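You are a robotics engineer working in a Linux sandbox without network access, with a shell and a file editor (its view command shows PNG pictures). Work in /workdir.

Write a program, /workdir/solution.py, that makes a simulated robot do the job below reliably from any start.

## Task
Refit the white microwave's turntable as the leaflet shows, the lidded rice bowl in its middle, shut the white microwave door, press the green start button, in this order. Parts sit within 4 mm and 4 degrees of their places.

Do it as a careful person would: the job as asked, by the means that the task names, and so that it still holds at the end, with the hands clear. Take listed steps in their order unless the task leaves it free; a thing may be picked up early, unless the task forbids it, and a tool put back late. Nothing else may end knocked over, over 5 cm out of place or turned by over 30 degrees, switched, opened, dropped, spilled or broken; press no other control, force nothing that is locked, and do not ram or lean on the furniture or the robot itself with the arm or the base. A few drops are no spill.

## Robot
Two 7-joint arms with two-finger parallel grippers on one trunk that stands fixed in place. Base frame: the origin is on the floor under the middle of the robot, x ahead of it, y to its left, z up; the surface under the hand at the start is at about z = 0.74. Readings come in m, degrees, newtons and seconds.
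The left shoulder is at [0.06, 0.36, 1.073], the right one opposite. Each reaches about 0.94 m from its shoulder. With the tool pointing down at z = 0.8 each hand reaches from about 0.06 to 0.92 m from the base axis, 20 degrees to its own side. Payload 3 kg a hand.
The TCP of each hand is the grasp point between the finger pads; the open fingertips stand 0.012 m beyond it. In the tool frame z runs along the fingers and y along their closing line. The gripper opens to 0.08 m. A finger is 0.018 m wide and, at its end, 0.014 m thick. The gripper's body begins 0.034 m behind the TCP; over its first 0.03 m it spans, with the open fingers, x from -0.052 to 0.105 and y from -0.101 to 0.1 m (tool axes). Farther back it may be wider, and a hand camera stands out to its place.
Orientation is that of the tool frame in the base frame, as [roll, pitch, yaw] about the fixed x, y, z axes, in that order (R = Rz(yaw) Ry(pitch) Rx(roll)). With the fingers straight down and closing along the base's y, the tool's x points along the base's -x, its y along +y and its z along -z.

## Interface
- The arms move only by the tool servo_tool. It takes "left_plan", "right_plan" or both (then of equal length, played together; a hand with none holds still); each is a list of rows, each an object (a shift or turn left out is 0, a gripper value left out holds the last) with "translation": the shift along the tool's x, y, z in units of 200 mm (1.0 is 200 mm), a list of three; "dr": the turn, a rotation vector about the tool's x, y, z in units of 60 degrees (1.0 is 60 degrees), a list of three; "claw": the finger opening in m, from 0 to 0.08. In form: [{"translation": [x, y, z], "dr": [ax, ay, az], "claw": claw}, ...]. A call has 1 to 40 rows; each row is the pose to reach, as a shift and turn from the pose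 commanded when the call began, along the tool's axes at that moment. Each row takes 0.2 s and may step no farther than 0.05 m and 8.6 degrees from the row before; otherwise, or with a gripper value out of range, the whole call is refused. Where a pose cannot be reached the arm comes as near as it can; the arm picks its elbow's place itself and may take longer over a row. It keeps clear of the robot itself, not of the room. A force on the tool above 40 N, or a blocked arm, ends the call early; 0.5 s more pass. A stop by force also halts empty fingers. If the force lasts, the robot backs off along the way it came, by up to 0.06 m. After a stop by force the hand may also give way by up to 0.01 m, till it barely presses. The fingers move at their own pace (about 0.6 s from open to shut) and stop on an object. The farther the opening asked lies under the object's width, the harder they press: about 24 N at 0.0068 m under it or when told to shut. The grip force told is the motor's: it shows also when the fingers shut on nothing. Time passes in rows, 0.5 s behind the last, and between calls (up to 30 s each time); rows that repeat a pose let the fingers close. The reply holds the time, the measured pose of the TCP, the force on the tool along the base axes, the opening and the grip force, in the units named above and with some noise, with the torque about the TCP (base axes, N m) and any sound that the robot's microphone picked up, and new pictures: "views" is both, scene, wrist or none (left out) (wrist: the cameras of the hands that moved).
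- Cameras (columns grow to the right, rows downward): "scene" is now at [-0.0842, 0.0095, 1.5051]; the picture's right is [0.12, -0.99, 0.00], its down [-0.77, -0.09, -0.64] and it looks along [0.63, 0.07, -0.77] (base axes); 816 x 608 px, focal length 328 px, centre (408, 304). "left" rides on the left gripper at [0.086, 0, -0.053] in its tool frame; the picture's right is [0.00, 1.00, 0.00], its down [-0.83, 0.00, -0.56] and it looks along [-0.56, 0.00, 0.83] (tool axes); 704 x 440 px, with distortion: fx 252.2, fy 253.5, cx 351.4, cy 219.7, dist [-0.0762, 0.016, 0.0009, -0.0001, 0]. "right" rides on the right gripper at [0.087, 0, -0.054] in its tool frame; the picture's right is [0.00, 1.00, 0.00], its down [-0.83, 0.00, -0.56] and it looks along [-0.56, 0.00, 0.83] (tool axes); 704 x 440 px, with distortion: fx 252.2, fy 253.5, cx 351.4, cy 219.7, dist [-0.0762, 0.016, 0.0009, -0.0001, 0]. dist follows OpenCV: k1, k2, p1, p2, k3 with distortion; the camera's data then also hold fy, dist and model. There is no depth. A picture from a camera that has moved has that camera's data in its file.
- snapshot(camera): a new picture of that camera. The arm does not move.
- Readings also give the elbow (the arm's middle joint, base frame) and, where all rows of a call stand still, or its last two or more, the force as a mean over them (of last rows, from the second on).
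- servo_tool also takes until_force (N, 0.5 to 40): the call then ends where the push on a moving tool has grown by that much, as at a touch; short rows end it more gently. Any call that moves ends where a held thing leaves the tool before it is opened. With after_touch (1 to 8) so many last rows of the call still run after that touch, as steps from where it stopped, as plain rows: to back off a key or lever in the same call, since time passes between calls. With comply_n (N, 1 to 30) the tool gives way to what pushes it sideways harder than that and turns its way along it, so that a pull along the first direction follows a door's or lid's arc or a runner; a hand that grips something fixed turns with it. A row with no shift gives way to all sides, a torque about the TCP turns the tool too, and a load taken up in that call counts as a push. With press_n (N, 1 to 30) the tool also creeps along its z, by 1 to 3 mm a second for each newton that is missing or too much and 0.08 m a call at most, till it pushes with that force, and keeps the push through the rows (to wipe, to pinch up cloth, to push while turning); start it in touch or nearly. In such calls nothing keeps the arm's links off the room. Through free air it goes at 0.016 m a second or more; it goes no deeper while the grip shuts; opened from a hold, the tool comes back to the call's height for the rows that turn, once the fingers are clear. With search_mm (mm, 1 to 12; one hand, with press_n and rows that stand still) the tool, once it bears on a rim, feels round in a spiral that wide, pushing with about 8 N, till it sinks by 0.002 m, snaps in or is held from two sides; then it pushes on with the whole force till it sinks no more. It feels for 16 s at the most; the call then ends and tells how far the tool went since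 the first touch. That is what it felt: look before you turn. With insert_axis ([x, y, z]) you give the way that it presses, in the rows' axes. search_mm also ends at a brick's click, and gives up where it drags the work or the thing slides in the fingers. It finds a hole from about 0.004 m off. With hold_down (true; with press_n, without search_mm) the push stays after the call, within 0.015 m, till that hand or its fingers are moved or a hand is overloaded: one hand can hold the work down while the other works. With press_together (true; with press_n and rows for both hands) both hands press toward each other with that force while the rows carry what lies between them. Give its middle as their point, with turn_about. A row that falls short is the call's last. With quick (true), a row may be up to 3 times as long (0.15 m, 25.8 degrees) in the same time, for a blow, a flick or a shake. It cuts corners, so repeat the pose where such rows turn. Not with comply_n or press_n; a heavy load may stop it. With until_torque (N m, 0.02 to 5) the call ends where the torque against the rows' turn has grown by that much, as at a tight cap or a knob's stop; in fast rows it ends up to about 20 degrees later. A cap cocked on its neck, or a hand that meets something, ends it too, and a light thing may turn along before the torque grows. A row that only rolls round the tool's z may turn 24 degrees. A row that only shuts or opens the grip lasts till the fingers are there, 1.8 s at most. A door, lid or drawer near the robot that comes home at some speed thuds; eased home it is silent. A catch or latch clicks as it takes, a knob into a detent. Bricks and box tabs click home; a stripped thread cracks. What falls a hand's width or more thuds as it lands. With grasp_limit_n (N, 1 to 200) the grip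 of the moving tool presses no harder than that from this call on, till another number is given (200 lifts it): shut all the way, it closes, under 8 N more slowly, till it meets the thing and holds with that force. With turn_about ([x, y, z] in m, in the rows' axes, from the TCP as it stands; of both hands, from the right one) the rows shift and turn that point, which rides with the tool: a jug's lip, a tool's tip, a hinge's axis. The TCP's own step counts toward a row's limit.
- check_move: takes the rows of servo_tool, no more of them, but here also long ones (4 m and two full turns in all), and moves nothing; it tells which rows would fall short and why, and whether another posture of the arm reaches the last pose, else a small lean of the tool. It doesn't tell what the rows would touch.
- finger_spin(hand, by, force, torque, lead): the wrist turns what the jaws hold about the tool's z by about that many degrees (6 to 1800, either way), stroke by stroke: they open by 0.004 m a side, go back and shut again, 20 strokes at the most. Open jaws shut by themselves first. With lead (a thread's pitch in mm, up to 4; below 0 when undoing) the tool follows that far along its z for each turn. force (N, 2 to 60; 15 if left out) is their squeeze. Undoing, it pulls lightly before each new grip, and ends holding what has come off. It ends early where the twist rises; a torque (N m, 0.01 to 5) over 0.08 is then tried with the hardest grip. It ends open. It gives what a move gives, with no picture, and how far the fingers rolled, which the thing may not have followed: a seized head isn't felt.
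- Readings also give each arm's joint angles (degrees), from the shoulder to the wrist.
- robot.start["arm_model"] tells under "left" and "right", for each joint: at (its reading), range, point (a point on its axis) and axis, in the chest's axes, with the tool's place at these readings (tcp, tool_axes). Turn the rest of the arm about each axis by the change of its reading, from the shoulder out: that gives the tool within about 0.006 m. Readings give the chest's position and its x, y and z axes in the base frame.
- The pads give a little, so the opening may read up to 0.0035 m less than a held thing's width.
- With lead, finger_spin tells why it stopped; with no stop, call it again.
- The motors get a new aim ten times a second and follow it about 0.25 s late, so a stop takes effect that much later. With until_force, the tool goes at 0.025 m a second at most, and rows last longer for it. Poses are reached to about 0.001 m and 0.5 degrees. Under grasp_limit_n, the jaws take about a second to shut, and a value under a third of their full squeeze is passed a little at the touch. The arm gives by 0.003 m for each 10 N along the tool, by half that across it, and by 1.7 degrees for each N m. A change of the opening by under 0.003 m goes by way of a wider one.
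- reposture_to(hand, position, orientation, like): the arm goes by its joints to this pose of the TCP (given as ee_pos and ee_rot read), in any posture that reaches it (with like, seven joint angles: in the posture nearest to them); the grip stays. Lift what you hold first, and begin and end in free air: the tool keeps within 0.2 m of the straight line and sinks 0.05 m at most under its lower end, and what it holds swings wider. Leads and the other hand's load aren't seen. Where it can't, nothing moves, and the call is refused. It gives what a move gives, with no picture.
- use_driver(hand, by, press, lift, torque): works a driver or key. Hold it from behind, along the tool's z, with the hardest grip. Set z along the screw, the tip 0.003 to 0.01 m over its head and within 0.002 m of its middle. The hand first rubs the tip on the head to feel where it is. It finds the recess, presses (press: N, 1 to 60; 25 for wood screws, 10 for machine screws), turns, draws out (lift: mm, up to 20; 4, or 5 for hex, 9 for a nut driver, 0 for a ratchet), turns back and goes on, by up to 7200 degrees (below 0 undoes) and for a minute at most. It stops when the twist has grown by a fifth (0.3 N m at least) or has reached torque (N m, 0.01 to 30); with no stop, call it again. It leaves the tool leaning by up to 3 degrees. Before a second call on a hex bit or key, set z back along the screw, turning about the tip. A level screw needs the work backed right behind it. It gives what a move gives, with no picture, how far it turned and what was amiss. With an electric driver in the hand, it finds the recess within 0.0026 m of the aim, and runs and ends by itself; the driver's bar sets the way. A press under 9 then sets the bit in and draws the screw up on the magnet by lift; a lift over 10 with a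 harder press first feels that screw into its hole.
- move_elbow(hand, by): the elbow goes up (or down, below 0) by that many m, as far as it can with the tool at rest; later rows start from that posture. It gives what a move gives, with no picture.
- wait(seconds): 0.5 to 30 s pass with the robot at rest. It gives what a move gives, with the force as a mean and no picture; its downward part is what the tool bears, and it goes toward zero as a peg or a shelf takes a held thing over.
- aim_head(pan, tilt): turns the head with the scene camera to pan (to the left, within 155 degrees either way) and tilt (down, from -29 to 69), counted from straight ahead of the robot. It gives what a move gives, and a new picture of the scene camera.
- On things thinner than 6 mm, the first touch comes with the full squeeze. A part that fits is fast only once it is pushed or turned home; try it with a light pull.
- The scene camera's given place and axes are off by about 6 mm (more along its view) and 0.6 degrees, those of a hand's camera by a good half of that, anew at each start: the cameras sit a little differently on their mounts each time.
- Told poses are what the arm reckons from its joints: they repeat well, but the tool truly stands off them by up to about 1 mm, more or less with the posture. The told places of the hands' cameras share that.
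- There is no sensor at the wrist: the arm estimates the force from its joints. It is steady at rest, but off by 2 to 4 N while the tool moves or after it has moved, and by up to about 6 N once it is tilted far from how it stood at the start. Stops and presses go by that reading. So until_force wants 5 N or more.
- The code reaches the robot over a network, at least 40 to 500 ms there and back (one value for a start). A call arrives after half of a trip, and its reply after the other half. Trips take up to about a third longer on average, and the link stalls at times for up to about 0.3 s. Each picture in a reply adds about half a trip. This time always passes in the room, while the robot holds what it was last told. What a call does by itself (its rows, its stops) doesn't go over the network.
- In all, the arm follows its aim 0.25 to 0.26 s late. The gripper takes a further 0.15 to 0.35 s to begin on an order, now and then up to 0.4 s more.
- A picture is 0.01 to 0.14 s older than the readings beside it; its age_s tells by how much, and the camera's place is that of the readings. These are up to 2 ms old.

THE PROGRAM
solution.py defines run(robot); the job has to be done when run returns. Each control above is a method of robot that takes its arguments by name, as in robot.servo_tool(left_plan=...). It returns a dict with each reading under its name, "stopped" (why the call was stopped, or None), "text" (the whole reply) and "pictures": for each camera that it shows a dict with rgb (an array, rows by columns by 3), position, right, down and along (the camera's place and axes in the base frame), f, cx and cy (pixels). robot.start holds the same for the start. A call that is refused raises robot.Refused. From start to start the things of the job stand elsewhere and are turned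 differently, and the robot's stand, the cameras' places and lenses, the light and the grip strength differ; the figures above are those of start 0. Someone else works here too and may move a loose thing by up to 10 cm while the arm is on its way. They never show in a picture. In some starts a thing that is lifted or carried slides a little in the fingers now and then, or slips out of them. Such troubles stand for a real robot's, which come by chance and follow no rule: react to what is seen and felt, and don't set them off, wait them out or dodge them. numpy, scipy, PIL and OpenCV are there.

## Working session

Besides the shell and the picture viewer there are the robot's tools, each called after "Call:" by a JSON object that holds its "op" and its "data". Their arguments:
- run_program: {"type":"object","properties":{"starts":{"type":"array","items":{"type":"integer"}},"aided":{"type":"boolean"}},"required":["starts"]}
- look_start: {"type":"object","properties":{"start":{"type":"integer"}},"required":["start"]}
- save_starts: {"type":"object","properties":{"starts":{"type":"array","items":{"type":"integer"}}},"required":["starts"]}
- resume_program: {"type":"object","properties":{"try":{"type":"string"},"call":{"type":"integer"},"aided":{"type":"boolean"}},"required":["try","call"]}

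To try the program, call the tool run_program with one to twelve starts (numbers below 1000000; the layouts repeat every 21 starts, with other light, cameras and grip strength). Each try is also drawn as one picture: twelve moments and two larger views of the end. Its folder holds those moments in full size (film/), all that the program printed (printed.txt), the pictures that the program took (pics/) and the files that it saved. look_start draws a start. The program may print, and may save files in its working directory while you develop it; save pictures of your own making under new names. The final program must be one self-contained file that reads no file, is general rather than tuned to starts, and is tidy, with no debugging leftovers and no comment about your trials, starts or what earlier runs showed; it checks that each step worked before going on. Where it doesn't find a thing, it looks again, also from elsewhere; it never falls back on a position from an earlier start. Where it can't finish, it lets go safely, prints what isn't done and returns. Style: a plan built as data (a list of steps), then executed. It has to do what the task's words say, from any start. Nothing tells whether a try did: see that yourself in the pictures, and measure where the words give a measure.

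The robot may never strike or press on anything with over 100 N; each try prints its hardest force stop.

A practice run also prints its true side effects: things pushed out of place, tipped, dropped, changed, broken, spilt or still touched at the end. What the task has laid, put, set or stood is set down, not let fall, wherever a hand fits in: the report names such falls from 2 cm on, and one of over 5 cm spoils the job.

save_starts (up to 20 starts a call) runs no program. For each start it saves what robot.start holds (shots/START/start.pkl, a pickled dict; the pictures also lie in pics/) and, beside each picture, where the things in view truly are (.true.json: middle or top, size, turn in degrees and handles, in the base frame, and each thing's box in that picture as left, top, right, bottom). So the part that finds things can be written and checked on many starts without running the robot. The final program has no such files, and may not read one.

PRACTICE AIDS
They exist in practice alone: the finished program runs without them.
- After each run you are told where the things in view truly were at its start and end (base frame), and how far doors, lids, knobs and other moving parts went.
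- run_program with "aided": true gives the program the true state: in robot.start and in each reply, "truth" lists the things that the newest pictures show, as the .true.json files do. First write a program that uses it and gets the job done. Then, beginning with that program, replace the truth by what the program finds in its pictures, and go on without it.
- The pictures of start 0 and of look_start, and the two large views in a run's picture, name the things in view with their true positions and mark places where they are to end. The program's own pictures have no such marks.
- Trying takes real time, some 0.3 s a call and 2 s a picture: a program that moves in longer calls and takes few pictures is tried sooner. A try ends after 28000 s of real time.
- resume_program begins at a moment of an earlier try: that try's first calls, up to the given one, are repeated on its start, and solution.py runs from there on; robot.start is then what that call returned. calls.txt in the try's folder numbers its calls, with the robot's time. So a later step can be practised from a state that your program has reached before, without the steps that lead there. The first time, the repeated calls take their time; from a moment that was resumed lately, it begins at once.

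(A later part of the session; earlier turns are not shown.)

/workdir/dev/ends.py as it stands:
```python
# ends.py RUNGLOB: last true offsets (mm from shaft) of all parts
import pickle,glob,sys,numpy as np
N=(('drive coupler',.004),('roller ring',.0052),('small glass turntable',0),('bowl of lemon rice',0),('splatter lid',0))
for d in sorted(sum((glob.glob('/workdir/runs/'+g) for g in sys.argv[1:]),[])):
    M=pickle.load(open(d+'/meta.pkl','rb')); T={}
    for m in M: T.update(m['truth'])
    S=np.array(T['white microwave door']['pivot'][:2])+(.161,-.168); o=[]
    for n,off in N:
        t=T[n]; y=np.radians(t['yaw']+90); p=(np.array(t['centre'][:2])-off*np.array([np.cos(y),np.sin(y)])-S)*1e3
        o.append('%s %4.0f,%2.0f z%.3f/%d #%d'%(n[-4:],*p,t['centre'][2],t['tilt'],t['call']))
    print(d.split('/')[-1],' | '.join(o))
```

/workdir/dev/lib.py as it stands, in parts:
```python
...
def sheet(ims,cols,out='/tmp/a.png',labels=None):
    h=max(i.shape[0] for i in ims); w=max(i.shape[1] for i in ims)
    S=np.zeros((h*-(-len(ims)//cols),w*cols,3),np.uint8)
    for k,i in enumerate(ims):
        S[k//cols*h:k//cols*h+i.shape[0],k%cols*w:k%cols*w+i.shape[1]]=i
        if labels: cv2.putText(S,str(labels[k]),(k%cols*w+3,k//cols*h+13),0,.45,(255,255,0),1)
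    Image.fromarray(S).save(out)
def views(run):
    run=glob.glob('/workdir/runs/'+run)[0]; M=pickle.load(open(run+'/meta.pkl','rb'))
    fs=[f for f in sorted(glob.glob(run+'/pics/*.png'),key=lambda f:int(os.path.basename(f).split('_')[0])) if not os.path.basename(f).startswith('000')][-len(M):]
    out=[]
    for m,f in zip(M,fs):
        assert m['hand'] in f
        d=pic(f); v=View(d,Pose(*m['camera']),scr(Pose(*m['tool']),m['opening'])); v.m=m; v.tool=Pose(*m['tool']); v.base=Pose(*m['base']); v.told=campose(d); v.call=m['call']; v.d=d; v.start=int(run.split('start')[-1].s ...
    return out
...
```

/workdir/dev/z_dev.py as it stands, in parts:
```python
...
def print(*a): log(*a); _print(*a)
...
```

```bash
cd /workdir/dev; python3 ends.py '054_*'; cat s.sh g.sh c.sh; echo; grep -v '^  #' ../runs/054_start77/log.txt | head -70 | cut -c1-200
```

```text
054_start72 pler   -1,-1 z0.789/0 #369 | ring   -2, 1 z0.789/0 #369 | able    0, 1 z0.800/0 #369 | rice    1, 1 z0.828/0 #369 |  lid    1, 1 z0.867/0 #369
054_start73 pler    0,-0 z0.789/0 #328 | ring   -1,-0 z0.789/0 #328 | able    0,-1 z0.800/0 #328 | rice    0, 0 z0.828/0 #328 |  lid   -1, 0 z0.867/0 #328
054_start74 pler   -0, 0 z0.789/0 #316 | ring    1, 2 z0.789/0 #316 | able    4,-1 z0.800/0 #316 | rice   81,-3 z0.829/1 #316 |  lid  -14,-4 z0.847/35 #316
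054_start75 pler   -1,-0 z0.789/0 #277 | ring   -1,-1 z0.789/0 #277 | able   -2,-2 z0.800/0 #277 | rice   -3,-2 z0.828/0 #277 |  lid   -3,-2 z0.867/0 #277
054_start76 pler   -1,-0 z0.789/0 #396 | ring   -1, 0 z0.789/0 #396 | able   -1,-1 z0.800/0 #396 | rice -345,-407 z0.027/0 #396 |  lid -203,-287 z0.758/0 #396
054_start77 pler -368,-28 z0.746/0 #677 | ring  -11,-46 z0.789/0 #677 | able   -3,-2 z0.800/2 #677 | rice   -5,-7 z0.828/2 #677 |  lid   -6,-8 z0.866/2 #677
054_start78 pler    0,-0 z0.789/0 #275 | ring    2,-1 z0.789/0 #275 | able    2,-0 z0.800/0 #275 | rice    0, 2 z0.828/0 #275 |  lid    0, 2 z0.867/0 #275
054_start79 pler   -1,-1 z0.789/0 #354 | ring  -42, 8 z0.790/1 #354 | able    1, 1 z0.799/1 #354 | rice    0, 1 z0.828/1 #354 |  lid   -1, 1 z0.866/1 #354
054_start80 pler   -1,-0 z0.789/0 #267 | ring   -1,-1 z0.789/0 #267 | able    2,-2 z0.800/0 #267 | rice    1, 0 z0.828/0 #267 |  lid    1, 0 z0.867/0 #267
054_start81 pler   -1,-0 z0.789/0 #262 | ring    1,-0 z0.789/0 #262 | able    2,-1 z0.800/0 #262 | rice    1, 1 z0.828/0 #262 |  lid    1, 1 z0.867/0 #262
054_start82 pler    0, 0 z0.789/0 #282 | ring   -1, 1 z0.789/0 #282 | able   -2,-0 z0.800/0 #282 | rice    0,-1 z0.828/0 #282 |  lid    0,-1 z0.867/0 #282
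054_start83 pler    0, 0 z0.789/0 #390 | ring   -0, 1 z0.789/0 #390 | able    1, 1 z0.800/0 #390 | rice    2, 1 z0.828/0 #390 |  lid    2, 1 z0.867/0 #390
#!/bin/bash
# s.sh run 'step words' [pattern]: one step's log
sed -n "/^== .*$2/,/^STATE/p" /workdir/runs/$1/log.txt | grep -v '^survey' | grep -E "${3:-^[^ ]|^   }" | sed 's/q \[[^]]*\]//; s/  */ /g; s/\[ /[/g; s/ \]/]/g; s/\([[ -]\)0\./\1./g; s/; the commanded pose[^"'"'"']*//' | awk '/^ ring \[.*coupler/{print prev, $0; prev=""; next}{if(prev)print prev; prev=$0}END{print prev}' | uniq | cut -c1-${W:-165}
#!/bin/bash
# g.sh run [pattern] : compact log
grep -v '^  #\|^survey' /workdir/runs/$1/log.txt | grep -E "${2:-.}" | sed 's/  */ /g; s/\[ /[/g; s/ \]/]/g; s/\([[ -]\)0\./\1./g' | uniq | cut -c1-${W:-150}
#!/bin/bash
# c.sh from to [n-th last run] : call lines
d=/workdir/runs/$3
grep '^  #' $d/log.txt | awk -v a=$1 -v b=$2 '{n=substr($1,2)+0; if(n>=a&&n<=b)print}' | sed 's/q \[[^]]*\]//; s/  */ /g' | cut -c1-${W:-150}

== find the microwave
STATE 0 call 17 t 35.1 (array([ 1. , -0.3, -0.1]), np.float64(0.28))
== find the parts
survey roller ring [-0.2098  0.0583  0.74  ] 1 0.65 ERR [0.7 0.7 0.1] -0 true [-0.21   0.058  0.74 ] yaw 1 tilt 0
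survey glass turntable [-0.113  -0.4515  0.78  ] 5 0.5 ERR [-1.1  1.4  0.1] 2 true [-0.112 -0.453  0.78 ] yaw 2 tilt 0
survey rice bowl [-0.2884 -0.1346  0.74  ] 0 0.81 ERR [-1.   1.1  0.6] -0 true [-0.287 -0.136  0.739] yaw 0 tilt 0
survey lid [-0.2225 -0.2807  0.74  ] 0 0.79 ERR [-1.8  0.7  0.1] -2 true [-0.221 -0.281  0.74 ] yaw 2 tilt 0
survey drive coupler [-0.3902 -0.0492  0.74  ] 42 0.34 ERR [-32.4 -20.2   0.1] -18 true [-0.358 -0.029  0.74 ] yaw -180 tilt 0
survey roller ring [-0.2102  0.0575  0.74  ] 1 0.63 ERR [ 0.3 -0.   0.1] 0 true [-0.21   0.058  0.74 ] yaw 1 tilt 0
survey glass turntable [-0.2898 -0.2898  0.78  ] -48 0.11 ERR [-178.   163.1    0.1] -51 true [-0.112 -0.453  0.78 ] yaw 2 tilt 0
survey rice bowl [-0.2888 -0.135   0.74  ] 0 0.81 ERR [-1.4  0.7  0.6] -0 true [-0.287 -0.136  0.739] yaw 0 tilt 0
survey lid [-0.223  -0.2799  0.74  ] 0 0.78 ERR [-2.4  1.5  0.1] -2 true [-0.221 -0.281  0.74 ] yaw 2 tilt 0
inspect drive coupler [-0.0019 -0.0044  0.783 ] 50 0.6 ERR [356.   24.6  43.1] -11 true [-0.358 -0.029  0.74 ] yaw -180 tilt 0
STATE 1 call 25 t 57.4 
== put the drive coupler on the shaft
inspect drive coupler [-0.0971 -0.0944  0.783 ] -25 0.38 ERR [260.8 -65.3  43.1] 35 true [-0.358 -0.029  0.74 ] yaw -180 tilt 0
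survey roller ring [-0.2099  0.0583  0.74  ] 1 0.64 ERR [0.6 0.8 0.1] -0 true [-0.21   0.058  0.74 ] yaw 1 tilt 0
survey glass turntable [-0.113  -0.4512  0.78  ] 7 0.49 ERR [-1.2  1.7  0.1] 4 true [-0.112 -0.453  0.78 ] yaw 2 tilt 0
survey rice bowl [-0.2884 -0.1345  0.74  ] 0 0.81 ERR [-1.1  1.2  0.6] -0 true [-0.287 -0.136  0.739] yaw 0 tilt 0
survey lid [-0.2224 -0.2805  0.74  ] 0 0.78 ERR [-1.7  0.9  0.1] -2 true [-0.221 -0.281  0.74 ] yaw 2 tilt 0
survey drive coupler [-0.1462  0.1198  0.74  ] 43 0.33 ERR [211.6 148.9   0.1] -17 true [-0.358 -0.029  0.74 ] yaw -180 tilt 0
survey roller ring [-0.2101  0.0579  0.74  ] 1 0.64 ERR [0.4 0.3 0.1] 0 true [-0.21   0.058  0.74 ] yaw 1 tilt 0
survey glass turntable [-0.2825 -0.2979  0.78  ] -12 0.12 ERR [-170.7  154.9    0.1] -15 true [-0.112 -0.453  0.78 ] yaw 2 tilt 0
survey rice bowl [-0.2886 -0.1347  0.74  ] 0 0.81 ERR [-1.2  1.   0.6] -0 true [-0.287 -0.136  0.739] yaw 0 tilt 0
survey lid [-0.2228 -0.2795  0.74  ] 0 0.78 ERR [-2.2  1.9  0.1] -2 true [-0.221 -0.281  0.74 ] yaw 2 tilt 0
inspect drive coupler [-0.0023 -0.004   0.783 ] 49 0.61 ERR [355.5  25.1  43.1] -11 true [-0.358 -0.029  0.74 ] yaw -180 tilt 0
trip right h1 d39 w 0.0086 drag [0. 0.] to [0.    0.    0.783] 30 cost 4.4 10s
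confirm [-0.0081 -0.0048  0.    ] 0.17 ERR [347.4  20.2  43.1] -7 true [-0.358 -0.029  0.74 ] yaw -180 tilt 0
put the drive coupler on the shaft: the drive coupler is no longer where it was
inspect drive coupler [-0.1122 -0.0935  0.783 ] -14 0.42 ERR [245.6 -64.5  43.1] 46 true [-0.358 -0.029  0.74 ] yaw -180 tilt 0
survey roller ring [-0.2099  0.0586  0.74  ] 1 0.66 ERR [0.6 1.1 0.1] -0 true [-0.21   0.058  0.74 ] yaw 1 tilt 0
survey glass turntable [-0.1127 -0.4508  0.78  ] 6 0.46 ERR [-0.8  2.1  0.1] 4 true [-0.112 -0.453  0.78 ] yaw 2 tilt 0
survey rice bowl [-0.2884 -0.1344  0.74  ] 0 0.81 ERR [-1.1  1.3  0.6] -0 true [-0.287 -0.136  0.739] yaw 0 tilt 0
survey lid [-0.2224 -0.2803  0.74  ] 0 0.79 ERR [-1.7  1.1  0.1] -2 true [-0.221 -0.281  0.74 ] yaw 2 tilt 0
survey drive coupler [-0.32   -0.1343  0.74  ] 31 0.32 ERR [  37.9 -105.3    0.1] -29 true [-0.358 -0.029  0.74 ] yaw -180 tilt 0
survey roller ring [-0.2101  0.0579  0.74  ] 1 0.64 ERR [0.4 0.3 0.1] -0 true [-0.21   0.058  0.74 ] yaw 1 tilt 0
survey glass turntable [-0.2892 -0.2891  0.78  ] -50 0.14 ERR [-177.3  163.8    0.1] -53 true [-0.112 -0.453  0.78 ] yaw 2 tilt 0
survey rice bowl [-0.2886 -0.1347  0.74  ] 0 0.81 ERR [-1.2  1.   0.6] -0 true [-0.287 -0.136  0.739] yaw 0 tilt 0
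survey lid [-0.2228 -0.2793  0.74  ] 0 0.78 ERR [-2.2  2.1  0.1] -2 true [-0.221 -0.281  0.74 ] yaw 2 tilt 0
inspect drive coupler [-0.0026 -0.0032  0.783 ] 53 0.64 ERR [355.3  25.8  43.1] -8 true [-0.358 -0.029  0.74 ] yaw -180 tilt 0
trip right h11 d39 w 0.03 drag [0. 0.] to [0.    0.    0.783] 30 cost 6.7 10s
confirm [-0.0061 -0.0059  0.    ] 0.18 ERR [349.2  19.9  43.1] -8 true [-0.358 -0.029  0.74 ] yaw -180 tilt 0
put the drive coupler on the shaft: the drive coupler is no longer where it was
inspect drive coupler [ 0.1149 -0.1208  0.783 ] -40 0.37 ERR [472.8 -91.8  43.1] 20 true [-0.358 -0.029  0.74 ] yaw -180 tilt 0
survey roller ring [-0.21    0.0583  0.74  ] 1 0.65 ERR [0.4 0.8 0.1] -0 true [-0.21   0.058  0.74 ] yaw 1 tilt 0
survey glass turntable [-0.1126 -0.4511  0.78  ] 5 0.44 ERR [-0.8  1.8  0.1] 3 true [-0.112 -0.453  0.78 ] yaw 2 tilt 0
survey rice bowl [-0.2884 -0.1348  0.74  ] 0 0.81 ERR [-1.1  0.9  0.6] -0 true [-0.287 -0.136  0.739] yaw 0 tilt 0
survey lid [-0.2225 -0.2806  0.74  ] 0 0.79 ERR [-1.9  0.8  0.1] -2 true [-0.221 -0.281  0.74 ] yaw 2 tilt 0
survey drive coupler [-0.1186 -0.2186  0.74  ] -24 0.32 ERR [ 239.3 -189.6    0.1] 35 true [-0.358 -0.029  0.74 ] yaw -180 tilt 0
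survey roller ring [-0.2099  0.0579  0.74  ] 1 0.63 ERR [0.6 0.4 0.1] 0 true [-0.21   0.058  0.74 ] yaw 1 tilt 0
survey glass turntable [-0.2895 -0.2891  0.78  ] -45 0.12 ERR [-177.7  163.8    0.1] -47 true [-0.112 -0.453  0.78 ] yaw 2 tilt 0
survey rice bowl [-0.2885 -0.1347  0.74  ] 0 0.81 ERR [-1.1  1.   0.6] -0 true [-0.287 -0.136  0.739] yaw 0 tilt 0
survey lid [-0.2227 -0.2794  0.74  ] 0 0.78 ERR [-2.   2.   0.1] -2 true [-0.221 -0.281  0.74 ] yaw 2 tilt 0
inspect drive coupler [-0.0023 -0.0031  0.783 ] 52 0.6 ERR [355.6  26.   43.1] -9 true [-0.358 -0.029  0.74 ] yaw -180 tilt 0
trip right h4 d39 w 0.0086 drag [0. 0.] to [0.    0.    0.783] 30 cost 8.2 26s
confirm [-0.0078 -0.005   0.    ] 0.2 ERR [347.8  21.   43.1] -6 true [-0.358 -0.029  0.74 ] yaw -180 tilt 0
put the drive coupler on the shaft: the drive coupler is no longer where it was
inspect drive coupler [-0.122  -0.1001  0.783 ] 10 0.45 ERR [235.8 -71.   43.1] -50 true [-0.358 -0.029  0.74 ] yaw -180 tilt 0
survey roller ring [-0.2098  0.0586  0.74  ] 1 0.65 ERR [0.7 1.  0.1] -0 true [-0.21   0.058  0.74 ] yaw 1 tilt 0
survey glass turntable [-0.1127 -0.451   0.78  ] 6 0.47 ERR [-0.9  1.9  0.1] 4 true [-0.112 -0.453  0.78 ] yaw 2 tilt 0
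survey rice bowl [-0.2883 -0.1344  0.74  ] 0 0.81 ERR [-1.   1.3  0.6] -0 true [-0.287 -0.136  0.739] yaw 0 tilt 0
survey lid [-0.2224 -0.2804  0.74  ] 0 0.79 ERR [-1.8  1.   0.1] -2 true [-0.221 -0.281  0.74 ] yaw 2 tilt 0
survey drive coupler [-0.1179 -0.2173  0.74  ] -21 0.35 ERR [ 240.  -188.3    0.1] 39 true [-0.358 -0.029  0.74 ] yaw -180 tilt 0
survey roller ring [-0.21    0.0578  0.74  ] 1 0.64 ERR [0.5 0.2 0.1] 0 true [-0.21   0.058  0.74 ] yaw 1 tilt 0
survey glass turntable [-0.2889 -0.2898  0.78  ] -49 0.12 ERR [-177.1  163.     0.1] -52 true [-0.112 -0.453  0.78 ] yaw 2 tilt 0
survey rice bowl [-0.2886 -0.1348  0.74  ] 0 0.81 ERR [-1.2  0.9  0.6] -0 true [-0.287 -0.136  0.739] yaw 0 tilt 0
survey lid [-0.2228 -0.2794  0.74  ] 0 0.78 ERR [-2.2  2.   0.1] -2 true [-0.221 -0.281  0.74 ] yaw 2 tilt 0
inspect drive coupler [-0.0029 -0.0035  0.783 ] 49 0.63 ERR [355.   25.6  43.1] -11 true [-0.358 -0.029  0.74 ] yaw -180 tilt 0
trip left h19 d39 w 0.03 drag [0. 0.] to [0.    0.    0.783] 30 cost 8.3 25s
confirm [-0.0067 -0.0024  0.    ] 0.25 ERR [348.3  23.1  43.1] -11 true [-0.358 -0.029  0.74 ] yaw -180 tilt 0
```

```bash
cd /workdir/dev; ls ../runs | tr '\n' ' ' | cut -c1-3000 | tr ' ' '\n' | grep -E 'start(14|35|56)$'; ls ../runs/054_start77/pics | head -30 | tr '\n' ' '; cat lib.py; cat rp.py; cat mont.py
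```

```text
009_start14
011_start14
013_start14
014_start14
040_start14
048_start56
000_left.json 000_left.png 000_right.json 000_right.png 000_scene.json 000_scene.png 004_left.json 004_left.png 005_right.json 005_right.png 008_right.json 008_right.png 014_right.json 014_right.png 022_right.json 022_right.png 030_right.json 030_right.png 033_right.json 033_right.png 044_right.json 044_right.png 052_right.json 052_right.png 055_right.json 055_right.png 066_right.json 066_right.png 076_right.json 076_right.png import sys,os,json,glob,pickle,re
from PIL import Image
D='/workdir/dev/'
exec(''.join(open(f).read() for f in sorted(glob.glob(D+'[a-h]_*.py'))))
np.set_printoptions(precision=4,suppress=True,linewidth=200)
def load(s): return pickle.load(open(f'/workdir/shots/{s}/start.pkl','rb'))
def truth(s):
    o={}
    for f in glob.glob(f'/workdir/shots/{s%21}/pics/*.true.json'):
        for t in json.load(open(f))['things']: o[t['name']]=t
    return o
def shaft(s): return np.array(truth(s)['white microwave door']['pivot'])*[1,1,0]+[.161,-.168,0]
def pic(f):
    f=f.replace('.png',''); d=json.load(open(f+'.json')); d['rgb']=np.array(Image.open(f+'.png').convert('RGB')); return d
def campose(d): return Pose.from_axes(d['position'],[d['right'],d['down'],d['along']])
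def toolpose(st,h): return Pose(st[h+'_ee_pos'],Rotation.from_euler('xyz',st[h+'_ee_rot'],degrees=True).as_matrix())
def draw(view,items,zoom=3,pad=25,gamma=.8,size=None):
    pts=[view.project(p.apply(o)).mean(1) for o,p in items]
    H,W=view.rgb.shape[:2]
    lo=np.clip(pts[0].min(0)-pad,0,[W-20,H-20]).astype(int); hi=np.clip(pts[0].max(0)+pad,lo+20,[W,H]).astype(int)
    if size: zoom=min(size[0]/(hi-lo)[0],size[1]/(hi-lo)[1])
    im=view.rgb[lo[1]:hi[1],lo[0]:hi[0]]; im=(255*np.clip(im/np.percentile(im,99.8),0,1)**gamma).astype(np.uint8)
    im=cv2.resize(im,None,fx=zoom,fy=zoom,interpolation=cv2.INTER_CUBIC)
    for P,c in zip(pts,[(255,0,0),(0,255,0),(0,0,255),(255,0,255),(0,255,255),(255,255,0)]*3):
        for u in (P-lo+.5)*zoom-.5:
            if np.abs(u).max()<5000: cv2.circle(im,(int(round(u[0])),int(round(u[1]))),1,c,-1)
    return im
def ortho(view,o,a,b,na,nb,res):
    P=np.array(o)+np.arange(na)[None,:,None]*res*np.array(a)+np.arange(nb)[:,None,None]*res*np.array(b)
    return cv2.remap(view.rgb,view.project(P),None,cv2.INTER_CUBIC).clip(0,255).astype(np.uint8)
def sheet(ims,cols,out='/tmp/a.png',labels=None):
    h=max(i.shape[0] for i in ims); w=max(i.shape[1] for i in ims)
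    S=np.zeros((h*-(-len(ims)//cols),w*cols,3),np.uint8)
    for k,i in enumerate(ims):
        S[k//cols*h:k//cols*h+i.shape[0],k%cols*w:k%cols*w+i.shape[1]]=i
        if labels: cv2.putText(S,str(labels[k]),(k%cols*w+3,k//cols*h+13),0,.45,(255,255,0),1)
    Image.fromarray(S).save(out)
def views(run):
    run=glob.glob('/workdir/runs/'+run)[0]; M=pickle.load(open(run+'/meta.pkl','rb'))
    fs=[f for f in sorted(glob.glob(run+'/pics/*.png'),key=lambda f:int(os.path.basename(f).split('_')[0])) if not os.path.basename(f).startswith('000')][-len(M):]
    out=[]
    for m,f in zip(M,fs):
        assert m['hand'] in f
        d=pic(f); v=View(d,Pose(*m['camera']),scr(Pose(*m['tool']),m['opening'])); v.m=m; v.tool=Pose(*m['tool']); v.base=Pose(*m['base']); v.told=campose(d); v.call=m['call']; v.d=d; v.start=int(run.split('start')[-1].split('_')[0]); out.append(v)
    return out
NAMES={COUPLER:('drive coupler',.006),RING:('roller ring',.007),PLATE:('small glass turntable',.004),BOWL:('bowl of lemon rice',.0275),LID:('splatter lid',.018)}
def recal(run):
    """views in the true room frame, mounts fitted anew"""
    V=views(run); E={}
    for v in V:
        h=v.m['hand']; T=v.base.inverse()*v.tool; v.camera=T.inverse()*v.told
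        if h not in E:
            sp=(.012,.001); E[h]=search(v,pad_outline(v.m['opening']),Pose([0,0,0]),grid(x=sp,y=sp,z=sp),(.003,.003,.004,.4,.4,.4),blur=2.0,tries=2)[0].inverse()
        v.base=Pose(-shaft(v.start)); v.tool=v.base*T; v.camera=v.tool*E[h]*v.camera; v.screens=scr(v.tool,v.m['opening'])
    return V
def true_pose(v,part):
    n,h=NAMES[part]; t=v.m['truth'].get(n)
    if t is None: return None
    yaw=t['yaw']+90; off={COUPLER:.004,RING:.0052}.get(part,0)
    return v.base*level(np.array(t['centre'])-UP*h-off*heading(yaw),yaw)
def cached():
    out=[]
    for r,L in pickle.load(open('/tmp/A.pkl','rb')).items():
        for d,p,R,m,tp,tR,s in L:
            v=View(d,Pose(p,R),scr(Pose(tp,tR),m['opening'])); v.m=m; v.tool=Pose(tp,tR); v.start=s; v.base=Pose(-shaft(s)); v.call=m['call']; out.append(v)
    return out
def offline(s):
    class R: start=load(s%21)
    c=Cell(R); c.stand_at(Pose(-shaft(s))); T=truth(s)
    class V: m={'truth':T}; base=c.base
    for p in PARTS:
        P=true_pose(V,p)
        if P: c.places[p]=P
    for a in c.arms:
        c.readings[a.name+'_joint angles']=PARKED
    return c
def hd(P):
    z=P.R[:,2]; return 'h%.0f d%.0f'%(np.degrees(np.arctan2(z[1],z[0])),np.degrees(np.arcsin(-z[2])))
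def worst(ob,balls,way):
    way=dense(way,.012); B=carried(balls,np.array([k.p for k in way]),np.array([k.R for k in way]))
    g=ob.gap(B[:,:,None]); i,j=np.unravel_index(g.argmin(),g.shape); return '%.1fmm ball %s at %s'%(g.min()*1e3,balls[j].round(3),B[i,j,:3].round(3))
def armlimit(arm,way,ob):
    room,q=arm.plan(way,ob)
    if q is None: return 'no plan'
    Q=q[None]; g=(9,); sl=(99,)
    for k,P in enumerate(dense(way)):
        Q,_=arm.chain.approach(Q,P,3); L=arm.chain.links(Q)[0]; G=ob.gap(L[:,None]); S=np.minimum(Q[0]-arm.chain.low,arm.chain.high-Q[0])
        if G.min()<g[0]: g=(round(float(G.min()),3),int(G.argmin()),L[G.argmin(),:3].round(2),k)
        if S.min()<sl[0]: sl=(round(float(S.min()),1),'j%d'%(S.argmin()+1),k,Q[0].round())
    return room.round(3),g,sl,len(dense(way))
def scr(T,o): return Obstacles(np.concatenate([FURNITURE,OPEN_DOOR]),np.empty((0,4)),placed(finger_balls(o+.01)+(0,0,0,.002),T))
def deaths(arm,way,ob,n=6):
    Q=arm.chain.postures(way[-1]); W=dense(way[::-1]); out=[]
    for k,P in enumerate(W):
        if not len(Q): break
        Q,m=arm.chain.approach(Q,P,2); L=arm.chain.links(Q); G=ob.gap(L[:,:,None]); S=np.minimum(Q-arm.chain.low,arm.chain.high-Q)
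        dead=(G.min(1)<0)|(S.min(1)<-1)|(m>.01)
        for i in np.where(dead)[0]: out.append('   %d/%d %s q%s %s'%(k,len(W),P.p.round(2),Q[i].round().astype(int).tolist(),'link %d %s'%(G[i].argmin(),L[i,G[i].argmin(),:3].round(2)) if G[i].min()<0 else 'j%d'%(S[i].argmin()+1) if S[i].min()<-1 else 'miss'))
        Q=Q[~dead]
    print(arm.name,'alive',len(Q),'of',len(Q)+len(out)); print('\n'.join(out[-n:]))
def dumped(n):
    d=pickle.load(open('/tmp/st%d.pkl'%n,'rb')); c=offline(d['S']); c.readings.update(d['readings']); by={p.name:p for p in PARTS}
    c.places={by[k]:Pose(*P) for k,P in d['places'].items()}
    if d.get('load'): a=getattr(c,d['arm']); a.load=by[d['load']]; a.hold=Pose(*d['hold'])
    return c,d
import pickle,glob,sys,numpy as np
def P(t,off):
    y=np.radians(t['yaw']+90); return np.array(t['centre'][:2])-off*np.array([np.cos(y),np.sin(y)])
for d in sorted(sum((glob.glob('/workdir/runs/'+g) for g in sys.argv[1:]),[])):
    try: M=pickle.load(open(d+'/meta.pkl','rb'))
    except Exception: continue
    T={}; out=[]; last=None; S=None
    for m in M:
        T.update(m['truth'])
        if 'white microwave door' in T: S=np.array(T['white microwave door']['pivot'][:2])+(.161,-.168)
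        p,r=T.get('small glass turntable'),T.get('roller ring')
        if S is None or not p or not r or np.linalg.norm(P(r,0)-S)>.03: continue
        s='R%d,%d'%tuple(np.round((P(r,.0052)-S)*1e3))
        if np.linalg.norm(P(p,0)-S)<.04: s+=' P%d,%d/%d'%(*np.round((P(p,0)-S)*1e3),p['tilt'])
        elif m['load']=='roller ring': continue
        if s!=last: out.append(s)
        last=s; yaw=(r['yaw']+150)%120-60
    if out: print(d.split('/')[-1],'yaw%d'%yaw,' | '.join(out[:int(__import__('os').environ.get('N',8))]))
import sys,glob
from PIL import Image, ImageDraw
out=sys.argv[1]; cols=int(sys.argv[2]); sc=float(sys.argv[3]); fs=sys.argv[4:]
ims=[Image.open(f).convert('RGB') for f in fs]
w=int(max(i.width for i in ims)*sc); h=int(max(i.height for i in ims)*sc)
W=Image.new('RGB',(w*cols,h*((len(ims)+cols-1)//cols)))
for k,(i,f) in enumerate(zip(ims,fs)):
    i=i.resize((int(i.width*sc),int(i.height*sc)),Image.LANCZOS); ImageDraw.Draw(i).text((3,3),'/'.join(f.split('/')[-3::2]),fill=(255,255,0))
    W.paste(i,((k%cols)*w,(k//cols)*h))
W.save(out)
```

```bash
cd /workdir/dev; grep -m3 'survey drive' ../runs/048_start56/log.txt ../runs/040_start14/log.txt | cut -c1-170; cat > t51.py <<'E'
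from lib import *
V=views('054_start77')
print([(v.call,v.m['by']) for v in V[:12]])
ims=[cv2.resize(v.rgb.astype(np.uint8),None,fx=1,fy=1) for v in V[5:7]]
sheet(ims,2)
E
python3 t51.py; sed -n '/drive coupler on the shaft/,/^STATE 2/p' ../runs/054_start77/log.txt | grep 'coupler' | grep -v '^  #' | tail -4 | cut -c1-170
```

```text
../runs/048_start56/log.txt:survey drive coupler [-0.3603 -0.0286  0.74  ] -57 0.54 ERR [ 0.8 -3.2  0. ] 3 true [-0.361 -0.025  0.74 ] yaw 180 tilt 0
../runs/048_start56/log.txt:survey drive coupler [-0.3603 -0.0289  0.74  ] -57 0.51 ERR [ 0.8 -3.4  0. ] 3 true [-0.361 -0.025  0.74 ] yaw 180 tilt 0
../runs/048_start56/log.txt:survey drive coupler [-0.3384 -0.2819  0.74  ] -2 0.45 ERR [ 0.8 -1.8  0. ] -0 true [-0.339 -0.28   0.74 ] yaw -122 tilt 0
../runs/040_start14/log.txt:survey drive coupler [-0.3613 -0.0288  0.7389] -56 0.59 ERR [-0.6 -1.3 -1.1] 4 true [-0.36  -0.027  0.74 ] yaw -180 tilt 0
../runs/040_start14/log.txt:survey drive coupler [-0.3403 -0.2421  0.74  ] -2 0.56 ERR [ 0.2 -2.2  0. ] -1 true [-0.34 -0.24  0.74] yaw -121 tilt 0
[(3, ['calibrate_camera', 'get_ready']), (4, ['calibrate_camera', 'get_ready']), (6, ['find_microwave', 'get_ready']), (11, ['find_microwave', 'get_ready']), (17, ['find_microwave', 'get_ready']), (23, ['look_from', 'find']), (25, ['look_from', 'find']), (33, ['look_from', 'inspect']), (39, ['look_from', 'find']), (41, ['look_from', 'find']), (50, ['watch', 'fetch']), (58, ['look_from', 'inspect'])]
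put the drive coupler on the shaft: the drive coupler is no longer where it was
inspect drive coupler [-0.1113  0.0909  0.783 ] 16 0.34 ERR [246.6 119.9  43.1] -45 true [-0.358 -0.029  0.74 ] yaw -180 tilt 0
survey drive coupler [-0.1458  0.1189  0.74  ] 44 0.32 ERR [212.1 147.9   0.1] -17 true [-0.358 -0.029  0.74 ] yaw -180 tilt 0
inspect drive coupler [-0.0012 -0.0008  0.783 ] -56 0.63 ERR [356.6  28.2  43.1] 4 true [-0.358 -0.029  0.74 ] yaw -180 tilt 0
```

View /tmp/a.png

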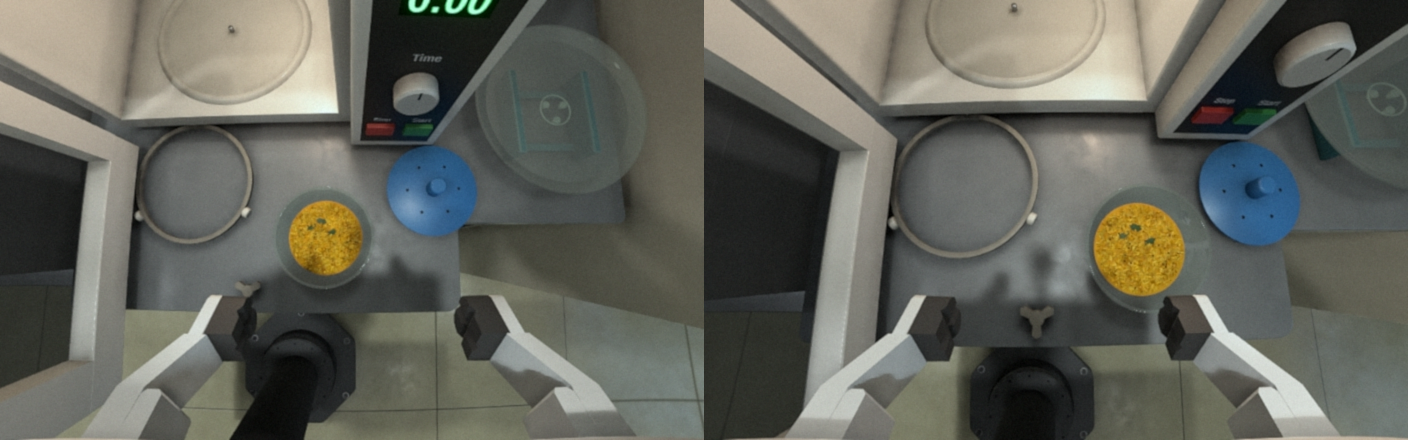

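```bash
cd /workdir/dev; N=30 python3 rp.py 054_start79; ./s.sh 054_start79 "set the glass"; ./s.sh 054_start79 "centre the"; ./s.sh 054_start79 "still"; echo; echo ---- 76;  ./s.sh 054_start76 "bowl in" '.' | head -40
```

```text
054_start79 yaw-6 R0,-2 | R-3,-2 | R-3,-2 P-14,0/17 | R-17,7 P-6,7/8 | R-17,7 P5,3/9 | R-19,11 P5,5/5
== set the glass turntable on the coupler
trip right h-24 d-5 w .008 drag [. .] to [. . .796] 20 cost 3.4 1s
confirm [-.0016 .0002 .] .57 ERR [-.2 -.6 -.1] -1 true [-.108 -.453 .78] yaw -5 tilt 0
load [-.0007 .0035 -.0019] tilt 5.9 .53 ERR [2.8 .6 2.7] -1 true [-.095 -.459 .898] yaw -4 tilt 8
load [-.0108 -.0068 -.01] tilt 20.0 .61 ERR [-3.8 -8. -5.8] -6 true [-.015 .002 .834] yaw 20 tilt 17  ring [-4.4 .1] coupler 10 F [-2.7 -1.1 -3.]
load [.0015 .0041 .001] tilt 7.4 .52 ERR [-.8 -4.8 1.9] -3 true [-.007 .009 .808] yaw 21 tilt 8  ring [-18.4 8.4] coupler 10 F [-1.7 .5 .9]
load [.0006 .0039 -.0012] tilt 8.5 .72 ERR [-.3 -.5 -.1] -2 true [.004 .005 .807] yaw 21 tilt 9  ring [-18.4 8.4] coupler 10 F [-2.3 -.1 1.3]
load [.0005 .0021 -.0052] tilt 5.3 .74 ERR [-.1 -.3 -.1] -3 true [.004 .007 .803] yaw 22 tilt 5  ring [-20.5 12.3] coupler 10 F [1. -1.6 18.1]
inspect roller ring [-.0096 .0041 .7833] 5 .13 ERR [54.7 -10.3 1.1] -2 true [-.064 .015 .782] yaw 7 tilt 0
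inspect glass turntable [-.0013 -.0012 .796] 20 .6 ERR [1.9 -1. .9] -1 true [-.003 -. .795] yaw 20 tilt 1
STATE 4 call 210 t 501.8 
== centre the turntable and its ring
inspect roller ring [-.0151 .0003 .7926] -26 .14 ERR [49.7 -14.3 10.5] -33 true [-.064 .015 .782] yaw 7 tilt 0
inspect glass turntable [-.0013 -.001 .796] 20 .6 ERR [2. -.8 .9] -0 true [-.003 -. .795] yaw 20 tilt 1
nudge [.0026 .0014 .]
inspect roller ring [-.0095 -.0061 .7826] -43 .1 ERR [54. -21.9 .5] -50 true [-.063 .016 .782] yaw 7 tilt 0
inspect glass turntable [.0003 -.0002 .796] 20 .61 ERR [1.6 -2. .9] -1 true [-.001 .002 .795] yaw 20 tilt 1
nudge [.0026 .0014 .]
inspect roller ring [-.0056 .0025 .7826] -37 .08 ERR [56.9 -13.4 .5] -44 true [-.063 .016 .782] yaw 6 tilt 0
inspect glass turntable [.0016 .0011 .796] 20 .6 ERR [1.9 -1.7 .9] -1 true [-. .003 .795] yaw 20 tilt 1
STATE 5 call 228 t 541.4 
== see that the turntable is still centred
inspect roller ring [-.0041 -.0062 .7956] -46 .06 ERR [58.3 -22.6 13.5] -52 true [-.063 .016 .782] yaw 6 tilt 0
inspect glass turntable [.0017 .0031 .796] 46 .36 ERR [1.9 .2 .9] 26 true [-. .003 .795] yaw 20 tilt 1
STATE 8 call 328 t 736.0 

---- 76
== stand the rice bowl in its middle
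 #245 r serv t625 [-.3295 -.1695 1.0005] h0 d50 F [-.7 .2 -1.6] o0.0800 g0 
trip right h-79 d30 w .005 drag [. .] to [. -. .801] 60 cost 3.9 2s
 #247 r serv t631 [-.3294 -.1693 1.0005] h0 d50 F [-1. -.2 .] o0.0800 g0 
 #248 r repo t633 [-.3488 -.1992 .8879] h-72 d56 F [-.9 1.4 .8] o0.0800 g0 off 9 
 #249 r repo t635 [-.4358 -.225 .8674] h-106 d22 F [-.4 -.7 1.4] o0.0800 g0 off 3 
 #250 r repo t637 [-.4437 -.2411 .829] h-84 d17 F [-2.1 .7 2.6] o0.0800 g0 off 3 
 #251 r serv t638 [-.4037 -.2396 .8086] h-84 d17 F [-3.3 1.5 2.9] o0.0800 g0 
confirm [-.0012 -.0003 .] .73 ERR [.1 -1.6 .4] -8 true [-.341 -.278 .74] yaw 8 tilt 0
 #253 r serv t641 [-.4038 -.2397 .8087] h-84 d17 F [-2.4 .3 2.6] o0.0189 g0 
 #254 r serv t644 [-.3978 -.2791 .8094] h-85 d17 F [-2.4 1.5 1.1] o0.0189 g0 
confirm [.0001 .0002 .] .78 ERR [.2 -1.3 .4] -8 true [-.341 -.278 .74] yaw 8 tilt 0
 #256 r serv t647 [-.3975 -.2799 .7892] h-79 d30 F [-3.5 -.1 2.5] o0.0189 g0 
 #257 r serv t649 [-.3975 -.2802 .7887] h-79 d30 F [-1.6 .8 2.2] o0.0047 g24 
 #258 r serv t651 [-.3979 -.28 .8678] h-79 d30 F [-2.6 .4 .7] o0.0000 g19 {'heard': 'thud'}
load [-.0009 -.0007 .0002] tilt 1.1 .01 ERR [99.3 254.1 791.] 53 true [-.442 -.534 .029] yaw -173 tilt 77
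 #260 r serv t654 [-.3978 -.28 .8677] h-79 d30 F [-2.5 .3 .8] o0.0189 g0 
stand the rice bowl in its middle: the rice bowl has slipped
 #261 r serv t656 [-.4374 -.2797 .9174] h-79 d30 F [-1.9 -1. 1.6] o0.0189 g0 
 #262 r repo t658 [-.4683 -.2036 .901] h-53 d36 F [-2.8 -2.1 1.4] o0.0189 g0 off 6 
 #263 r repo t660 [-.4048 -.1722 .9236] h-33 d52 F [-.9 -1.6 .4] o0.0189 g0 off 0 
 #264 r repo t661 [-.33 -.1705 1.0002] h-0 d50 F [-1.5 .2 .6] o0.0189 g0 off 0 
 #265 r serv t662 [-.3299 -.1695 .9999] h0 d50 F [-1.2 1.3 -.3] o0.0189 g0 
 #266 r serv t664 [-.3298 -.1695 .9999] h0 d50 F [-1. 1.6 .] o0.0800 g0 
 #268 r serv t670 [-.3298 -.05 .93] h-0 d45 F [-.4 .5 1.2] o0.0800 g0 
 #270 r serv t674 [-.3296 -.0503 .93] h-1 d45 F [-1. -.1 -.3] o0.0800 g0 
 #271 r repo t677 [-.3 -.2998 .9504] h-10 d50 F [-.9 -.7 .6] o0.0800 g0 off 1 
 #272 r serv t678 [-.2999 -.2996 .9494] h-10 d50 F [-.6 .7 1.2] o0.0800 g0 
 #274 r serv t682 [-.3606 -.1208 .9] h0 d30 F [-.5 .1 -.1] o0.0800 g0 
 #276 r serv t688 [-.2395 -.3999 .9702] h-20 d50 F [-.4 .5 .6] o0.0800 g0 
 #278 r serv t696 [-.1305 .0001 .8623] h-0 d20 F [-.6 -1.2 -.7] o0.0800 g0 
inspect rice bowl [-.0502 .0104 .8006] 0 .03 ERR [295.7 417.7 801.] 32 true [-.346 -.407 -.] yaw 88 tilt 0
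stand the rice bowl in its middle: the rice bowl was not found
 #280 r serv t699 [-.1703 -.0394 .8621] h-0 d20 F [-.2 .6 .9] o0.0800 g0 
 #281 r repo t701 [-.2201 -.11 .962] h-8 d32 F [.4 .5 -1.2] o0.0800 g0 off 4 
 #282 r repo t704 [-.3307 -.1706 .9998] h0 d50 F [-.1 -1. -.7] o0.0800 g0 off 4 
 #283 r serv t705 [-.3292 -.169 1.] h0 d50 F [-.6 -.7 .5] o0.0800 g0 
 #285 r serv t708 [-.3302 -.0506 .9297] h-0 d45 F [-1.2 -.6 .5] o0.0800 g0 
 #287 r serv t713 [-.33 -.0508 .9298] h0 d45 F [-1.3 .6 1.1] o0.0800 g0 
 #288 r repo t715 [-.2452 -.2319 .9175] h-10 d44 F [.7 -.2 .5] o0.0800 g0 off 1 
```

```bash
cd /workdir/dev; ./s.sh 054_start74 "lid on" '.' | grep -v 'repo t' | head -75
```

```text
== put the lid on the bowl
 #241 r serv t553 [-.3298 -.1694 1.0006] h-0 d50 F [1.6 1.4 -.7] o0.0797 g0 
trip right h45 d47 w .021 drag [-.02 .] to [.002 -.001 .849] -50 cost 6.8 2s
 #243 r serv t558 [-.3298 -.1694 1.0007] h-0 d50 F [1.6 1.8 -.8] o0.0797 g0 
 #248 r serv t568 [-.2518 -.2981 .8377] h45 d47 F [.3 -.4 -.1] o0.0797 g0 
confirm [-.0005 .0017 .] .83 ERR [1.5 .7 -.] -6 true [-.23 -.275 .74] yaw 6 tilt 0
 #250 r serv t571 [-.2514 -.2982 .8373] h45 d47 F [.4 -.2 -.4] o0.0347 g0 
 #251 r serv t573 [-.2388 -.2847 .8018] h45 d47 F [.6 -.5 .6] o0.0347 g0 
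confirm [.0001 .001 .] .79 ERR [1.8 1. -.] -7 true [-.23 -.275 .74] yaw 6 tilt 0
 #253 r serv t576 [-.2299 -.2758 .778] h44 d47 F [.4 .5 .7] o0.0347 g0 
 #254 r serv t578 [-.23 -.276 .778] h44 d47 F [. .8 .8] o0.0210 g31 
 #255 r serv t581 [-.2715 -.2755 .87] h44 d47 F [-.2 -.1 -1.1] o0.0207 g31 
load [.0021 .0019 -.0061] tilt 2.1 .75 ERR [.9 .9 -.1] -9 true [-.268 -.273 .826] yaw 7 tilt 0
 #257 r serv t589 [-.2476 -.2761 .7839] h44 d47 F [-.1 .1 3.6] o0.0207 g31 {'stopped': "stopped in row 32 (right hand): the force on the tool changed by as much as w
 #258 r serv t591 [-.2477 -.2761 .7839] h44 d47 F [.1 -.1 -.6] o0.0347 g0 
 #259 r serv t594 [-.2688 -.298 .8345] h45 d47 F [1.5 .5 -.6] o0.0347 g0 
put the lid on the bowl: the lid has sagged in the fingers
 #260 r serv t599 [-.3289 -.1694 1.0004] h-0 d50 F [2.7 1.9 -1.6] o0.0347 g0 
 #261 r serv t600 [-.3289 -.1694 1.0004] h-0 d50 F [2.6 1.7 -1.8] o0.0799 g0 
trip right h60 d47 w .021 drag [. .] to [.002 -.001 .849] -70 cost 8.2 3s
 #263 r serv t610 [-.2594 -.3017 .8373] h60 d47 F [.3 -.7 -.9] o0.0799 g0 
confirm [-.001 .0019 .] .81 ERR [.6 .9 -.] -7 true [-.244 -.273 .74] yaw 7 tilt 0
 #265 r serv t612 [-.2594 -.3015 .8367] h60 d47 F [.4 -1.4 -.4] o0.0356 g0 
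 #266 r serv t615 [-.2506 -.2841 .8023] h60 d47 F [-1.7 -2.5 .4] o0.0356 g0 
confirm [-.0002 .0013 .] .77 ERR [.8 1.4 -.] -8 true [-.244 -.273 .74] yaw 7 tilt 0
 #268 r serv t618 [-.245 -.2735 .7771] h59 d47 F [-.7 -1.9 .6] o0.0356 g0 
 #269 r serv t619 [-.2448 -.2735 .777] h60 d47 F [-.8 -1.4 .2] o0.0210 g31 
 #270 r serv t622 [-.2716 -.274 .8701] h60 d47 F [-.5 -1.3 .3] o0.0210 g30 
load [-.0009 -.0003 .0004] tilt 1.1 .74 ERR [.4 .9 .5] -8 true [-.271 -.274 .833] yaw 7 tilt 0
 #272 r serv t626 [-.2719 -.3135 .8695] h60 d47 F [. -1.7 .2] o0.0210 g31 
 #276 r serv t635 [-.2574 -.0326 .9639] h-9 d47 F [1.8 -.3 -1.7] o0.0210 g31 
 #277 r serv t637 [-.1783 .0071 1.0136] h-9 d47 F [1.6 1.9 -2.6] o0.0210 g31 
load [.0009 .0005 -.0002] tilt 1.3 .77 ERR [1.9 .2 -.3] -7 true [-.178 .007 .977] yaw -63 tilt 0
 #279 r serv t639 [-.1773 .007 1.0135] h-9 d47 F [1.7 2.1 -2.6] o0.0216 g7 
 #280 r serv t645 [-.1823 .0078 1.0226] h-10 d22 F [3.5 2.4 -2.6] o0.0216 g7 
 #281 r serv t646 [-.1822 .0078 1.0225] h-10 d22 F [3.5 2.8 -2.] o0.0210 g29 
 #282 r serv t647 [-.1821 .0084 .9926] h-10 d22 F [4.7 1.4 -3.3] o0.0210 g29 
load [-.0004 -.0006 .0007] tilt .6 .9 ERR [.7 .3 1.] -8 true [-.178 .007 .957] yaw -62 tilt 0
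 #284 r serv t651 [-.136 -.0015 .8965] h-9 d22 F [3.4 2.5 -2.3] o0.0209 g28 
load [.0001 .0007 -.0073] tilt .7 .91 ERR [.9 1. 1.6] -8 true [-.132 -.003 .853] yaw -62 tilt 1
 #286 r serv t654 [-.003 -.0011 .8983] h-10 d22 F [2.8 3.2 -.4] o0.0209 g29 
load [.0004 -.0002 .0002] tilt .9 .89 ERR [1.2 .9 1.6] -8 true [.001 -.002 .855] yaw -62 tilt 1
 ref [.003 .0015 .0003] .05 ERR [-73.8 2.6 -.7] -28 true [.079 -.002 .802] yaw 28 tilt 1
 #288 r serv t656 [-.0033 -.0009 .8978] h-10 d22 F [2.4 3. 1.2] o0.0209 g29 
 #289 r serv t659 [-.004 .0004 .8891] h-9 d22 F [.8 3.9 2.5] o0.0210 g30 
 #290 r serv t661 [-.0042 .0006 .889] h-9 d22 F [3.3 3.5 -1.4] o0.0269 g0 
 #291 r serv t663 [-.0427 .0061 .9019] h-9 d22 F [3.7 2.2 -2.2] o0.0269 g0 
 #292 r serv t666 [-.1626 -.0337 .9025] h-10 d22 F [3.5 1.6 -2.3] o0.0269 g0 
 #298 r serv t675 [-.1703 -.0012 .871] h-0 d20 F [3.6 3.2 -.8] o0.0269 g0 
 #299 r serv t677 [-.1702 -.0012 .871] h-0 d20 F [3.5 2.8 -1.] o0.0797 g0 
inspect lid [-.0034 -.0035 .8302] 0 .53 ERR [3.9 -.3 -1.] 60 true [-.016 -.003 .829] yaw -60 tilt 35
 #301 r serv t680 [-.1697 .0006 .8727] h0 d20 F [2.8 3.3 -.9] o0.0797 g0 
inspect lid [-.0031 -.0033 .8289] 0 .49 ERR [4.8 -.1 -2.] 60 true [-.016 -.003 .829] yaw -60 tilt 35
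trip NONE [-.015 -.004 .826] 0 tilt 0
put the lid on the bowl: there was no free way to fetch the lid
 #303 r serv t683 [-.1701 -.0004 .8715] h0 d20 F [2.9 3.5 -.7] o0.0797 g0 
inspect lid [-.0031 -.0035 .8289] 0 .49 ERR [4.8 -.3 -2.] 60 true [-.016 -.003 .829] yaw -60 tilt 35
trip NONE [-.015 -.004 .826] 0 tilt 0
put the lid on the bowl: there was no free way to fetch the lid
 #305 r serv t686 [-.1704 .0003 .8715] h0 d20 F [3.4 2.7 -1.] o0.0797 g0 
inspect lid [-.0034 -.0034 .8293] 0 .5 ERR [4.4 -.4 -1.7] 60 true [-.016 -.003 .829] yaw -60 tilt 35
trip NONE [-.016 -.004 .826] 0 tilt 0
put the lid on the bowl: there was no free way to fetch the lid
 #307 r serv t689 [-.1705 .0001 .8728] h0 d20 F [3.7 2.9 -1.2] o0.0797 g0 
inspect lid [-.0034 -.0033 .83] 0 .52 ERR [4. -.1 -1.2] 60 true [-.016 -.003 .829] yaw -60 tilt 35
trip NONE [-.017 -.004 .827] 0 tilt 0
put the lid on the bowl: there was no free way to fetch the lid
 #309 r serv t692 [-.1697 .0002 .8718] h-0 d20 F [3.8 3. -2.2] o0.0797 g0 
inspect lid [-.0036 -.0034 .8291] 0 .49 ERR [4.3 -.3 -1.8] 60 true [-.016 -.003 .829] yaw -60 tilt 35
trip NONE [-.016 -.004 .826] 0 tilt 0
put the lid on the bowl: there was no free way to fetch the lid
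 #311 r serv t694 [-.1696 -.0007 .8716] h-0 d20 F [4.3 3.7 -1.9] o0.0797 g0 
inspect lid [-.0032 -.0035 .829] 0 .5 ERR [4.5 -.5 -2.] 60 true [-.016 -.003 .829] yaw -60 tilt 35
trip NONE [-.016 -.004 .826] 0 tilt 0
put the lid on the bowl: there was no free way to fetch the lid
```

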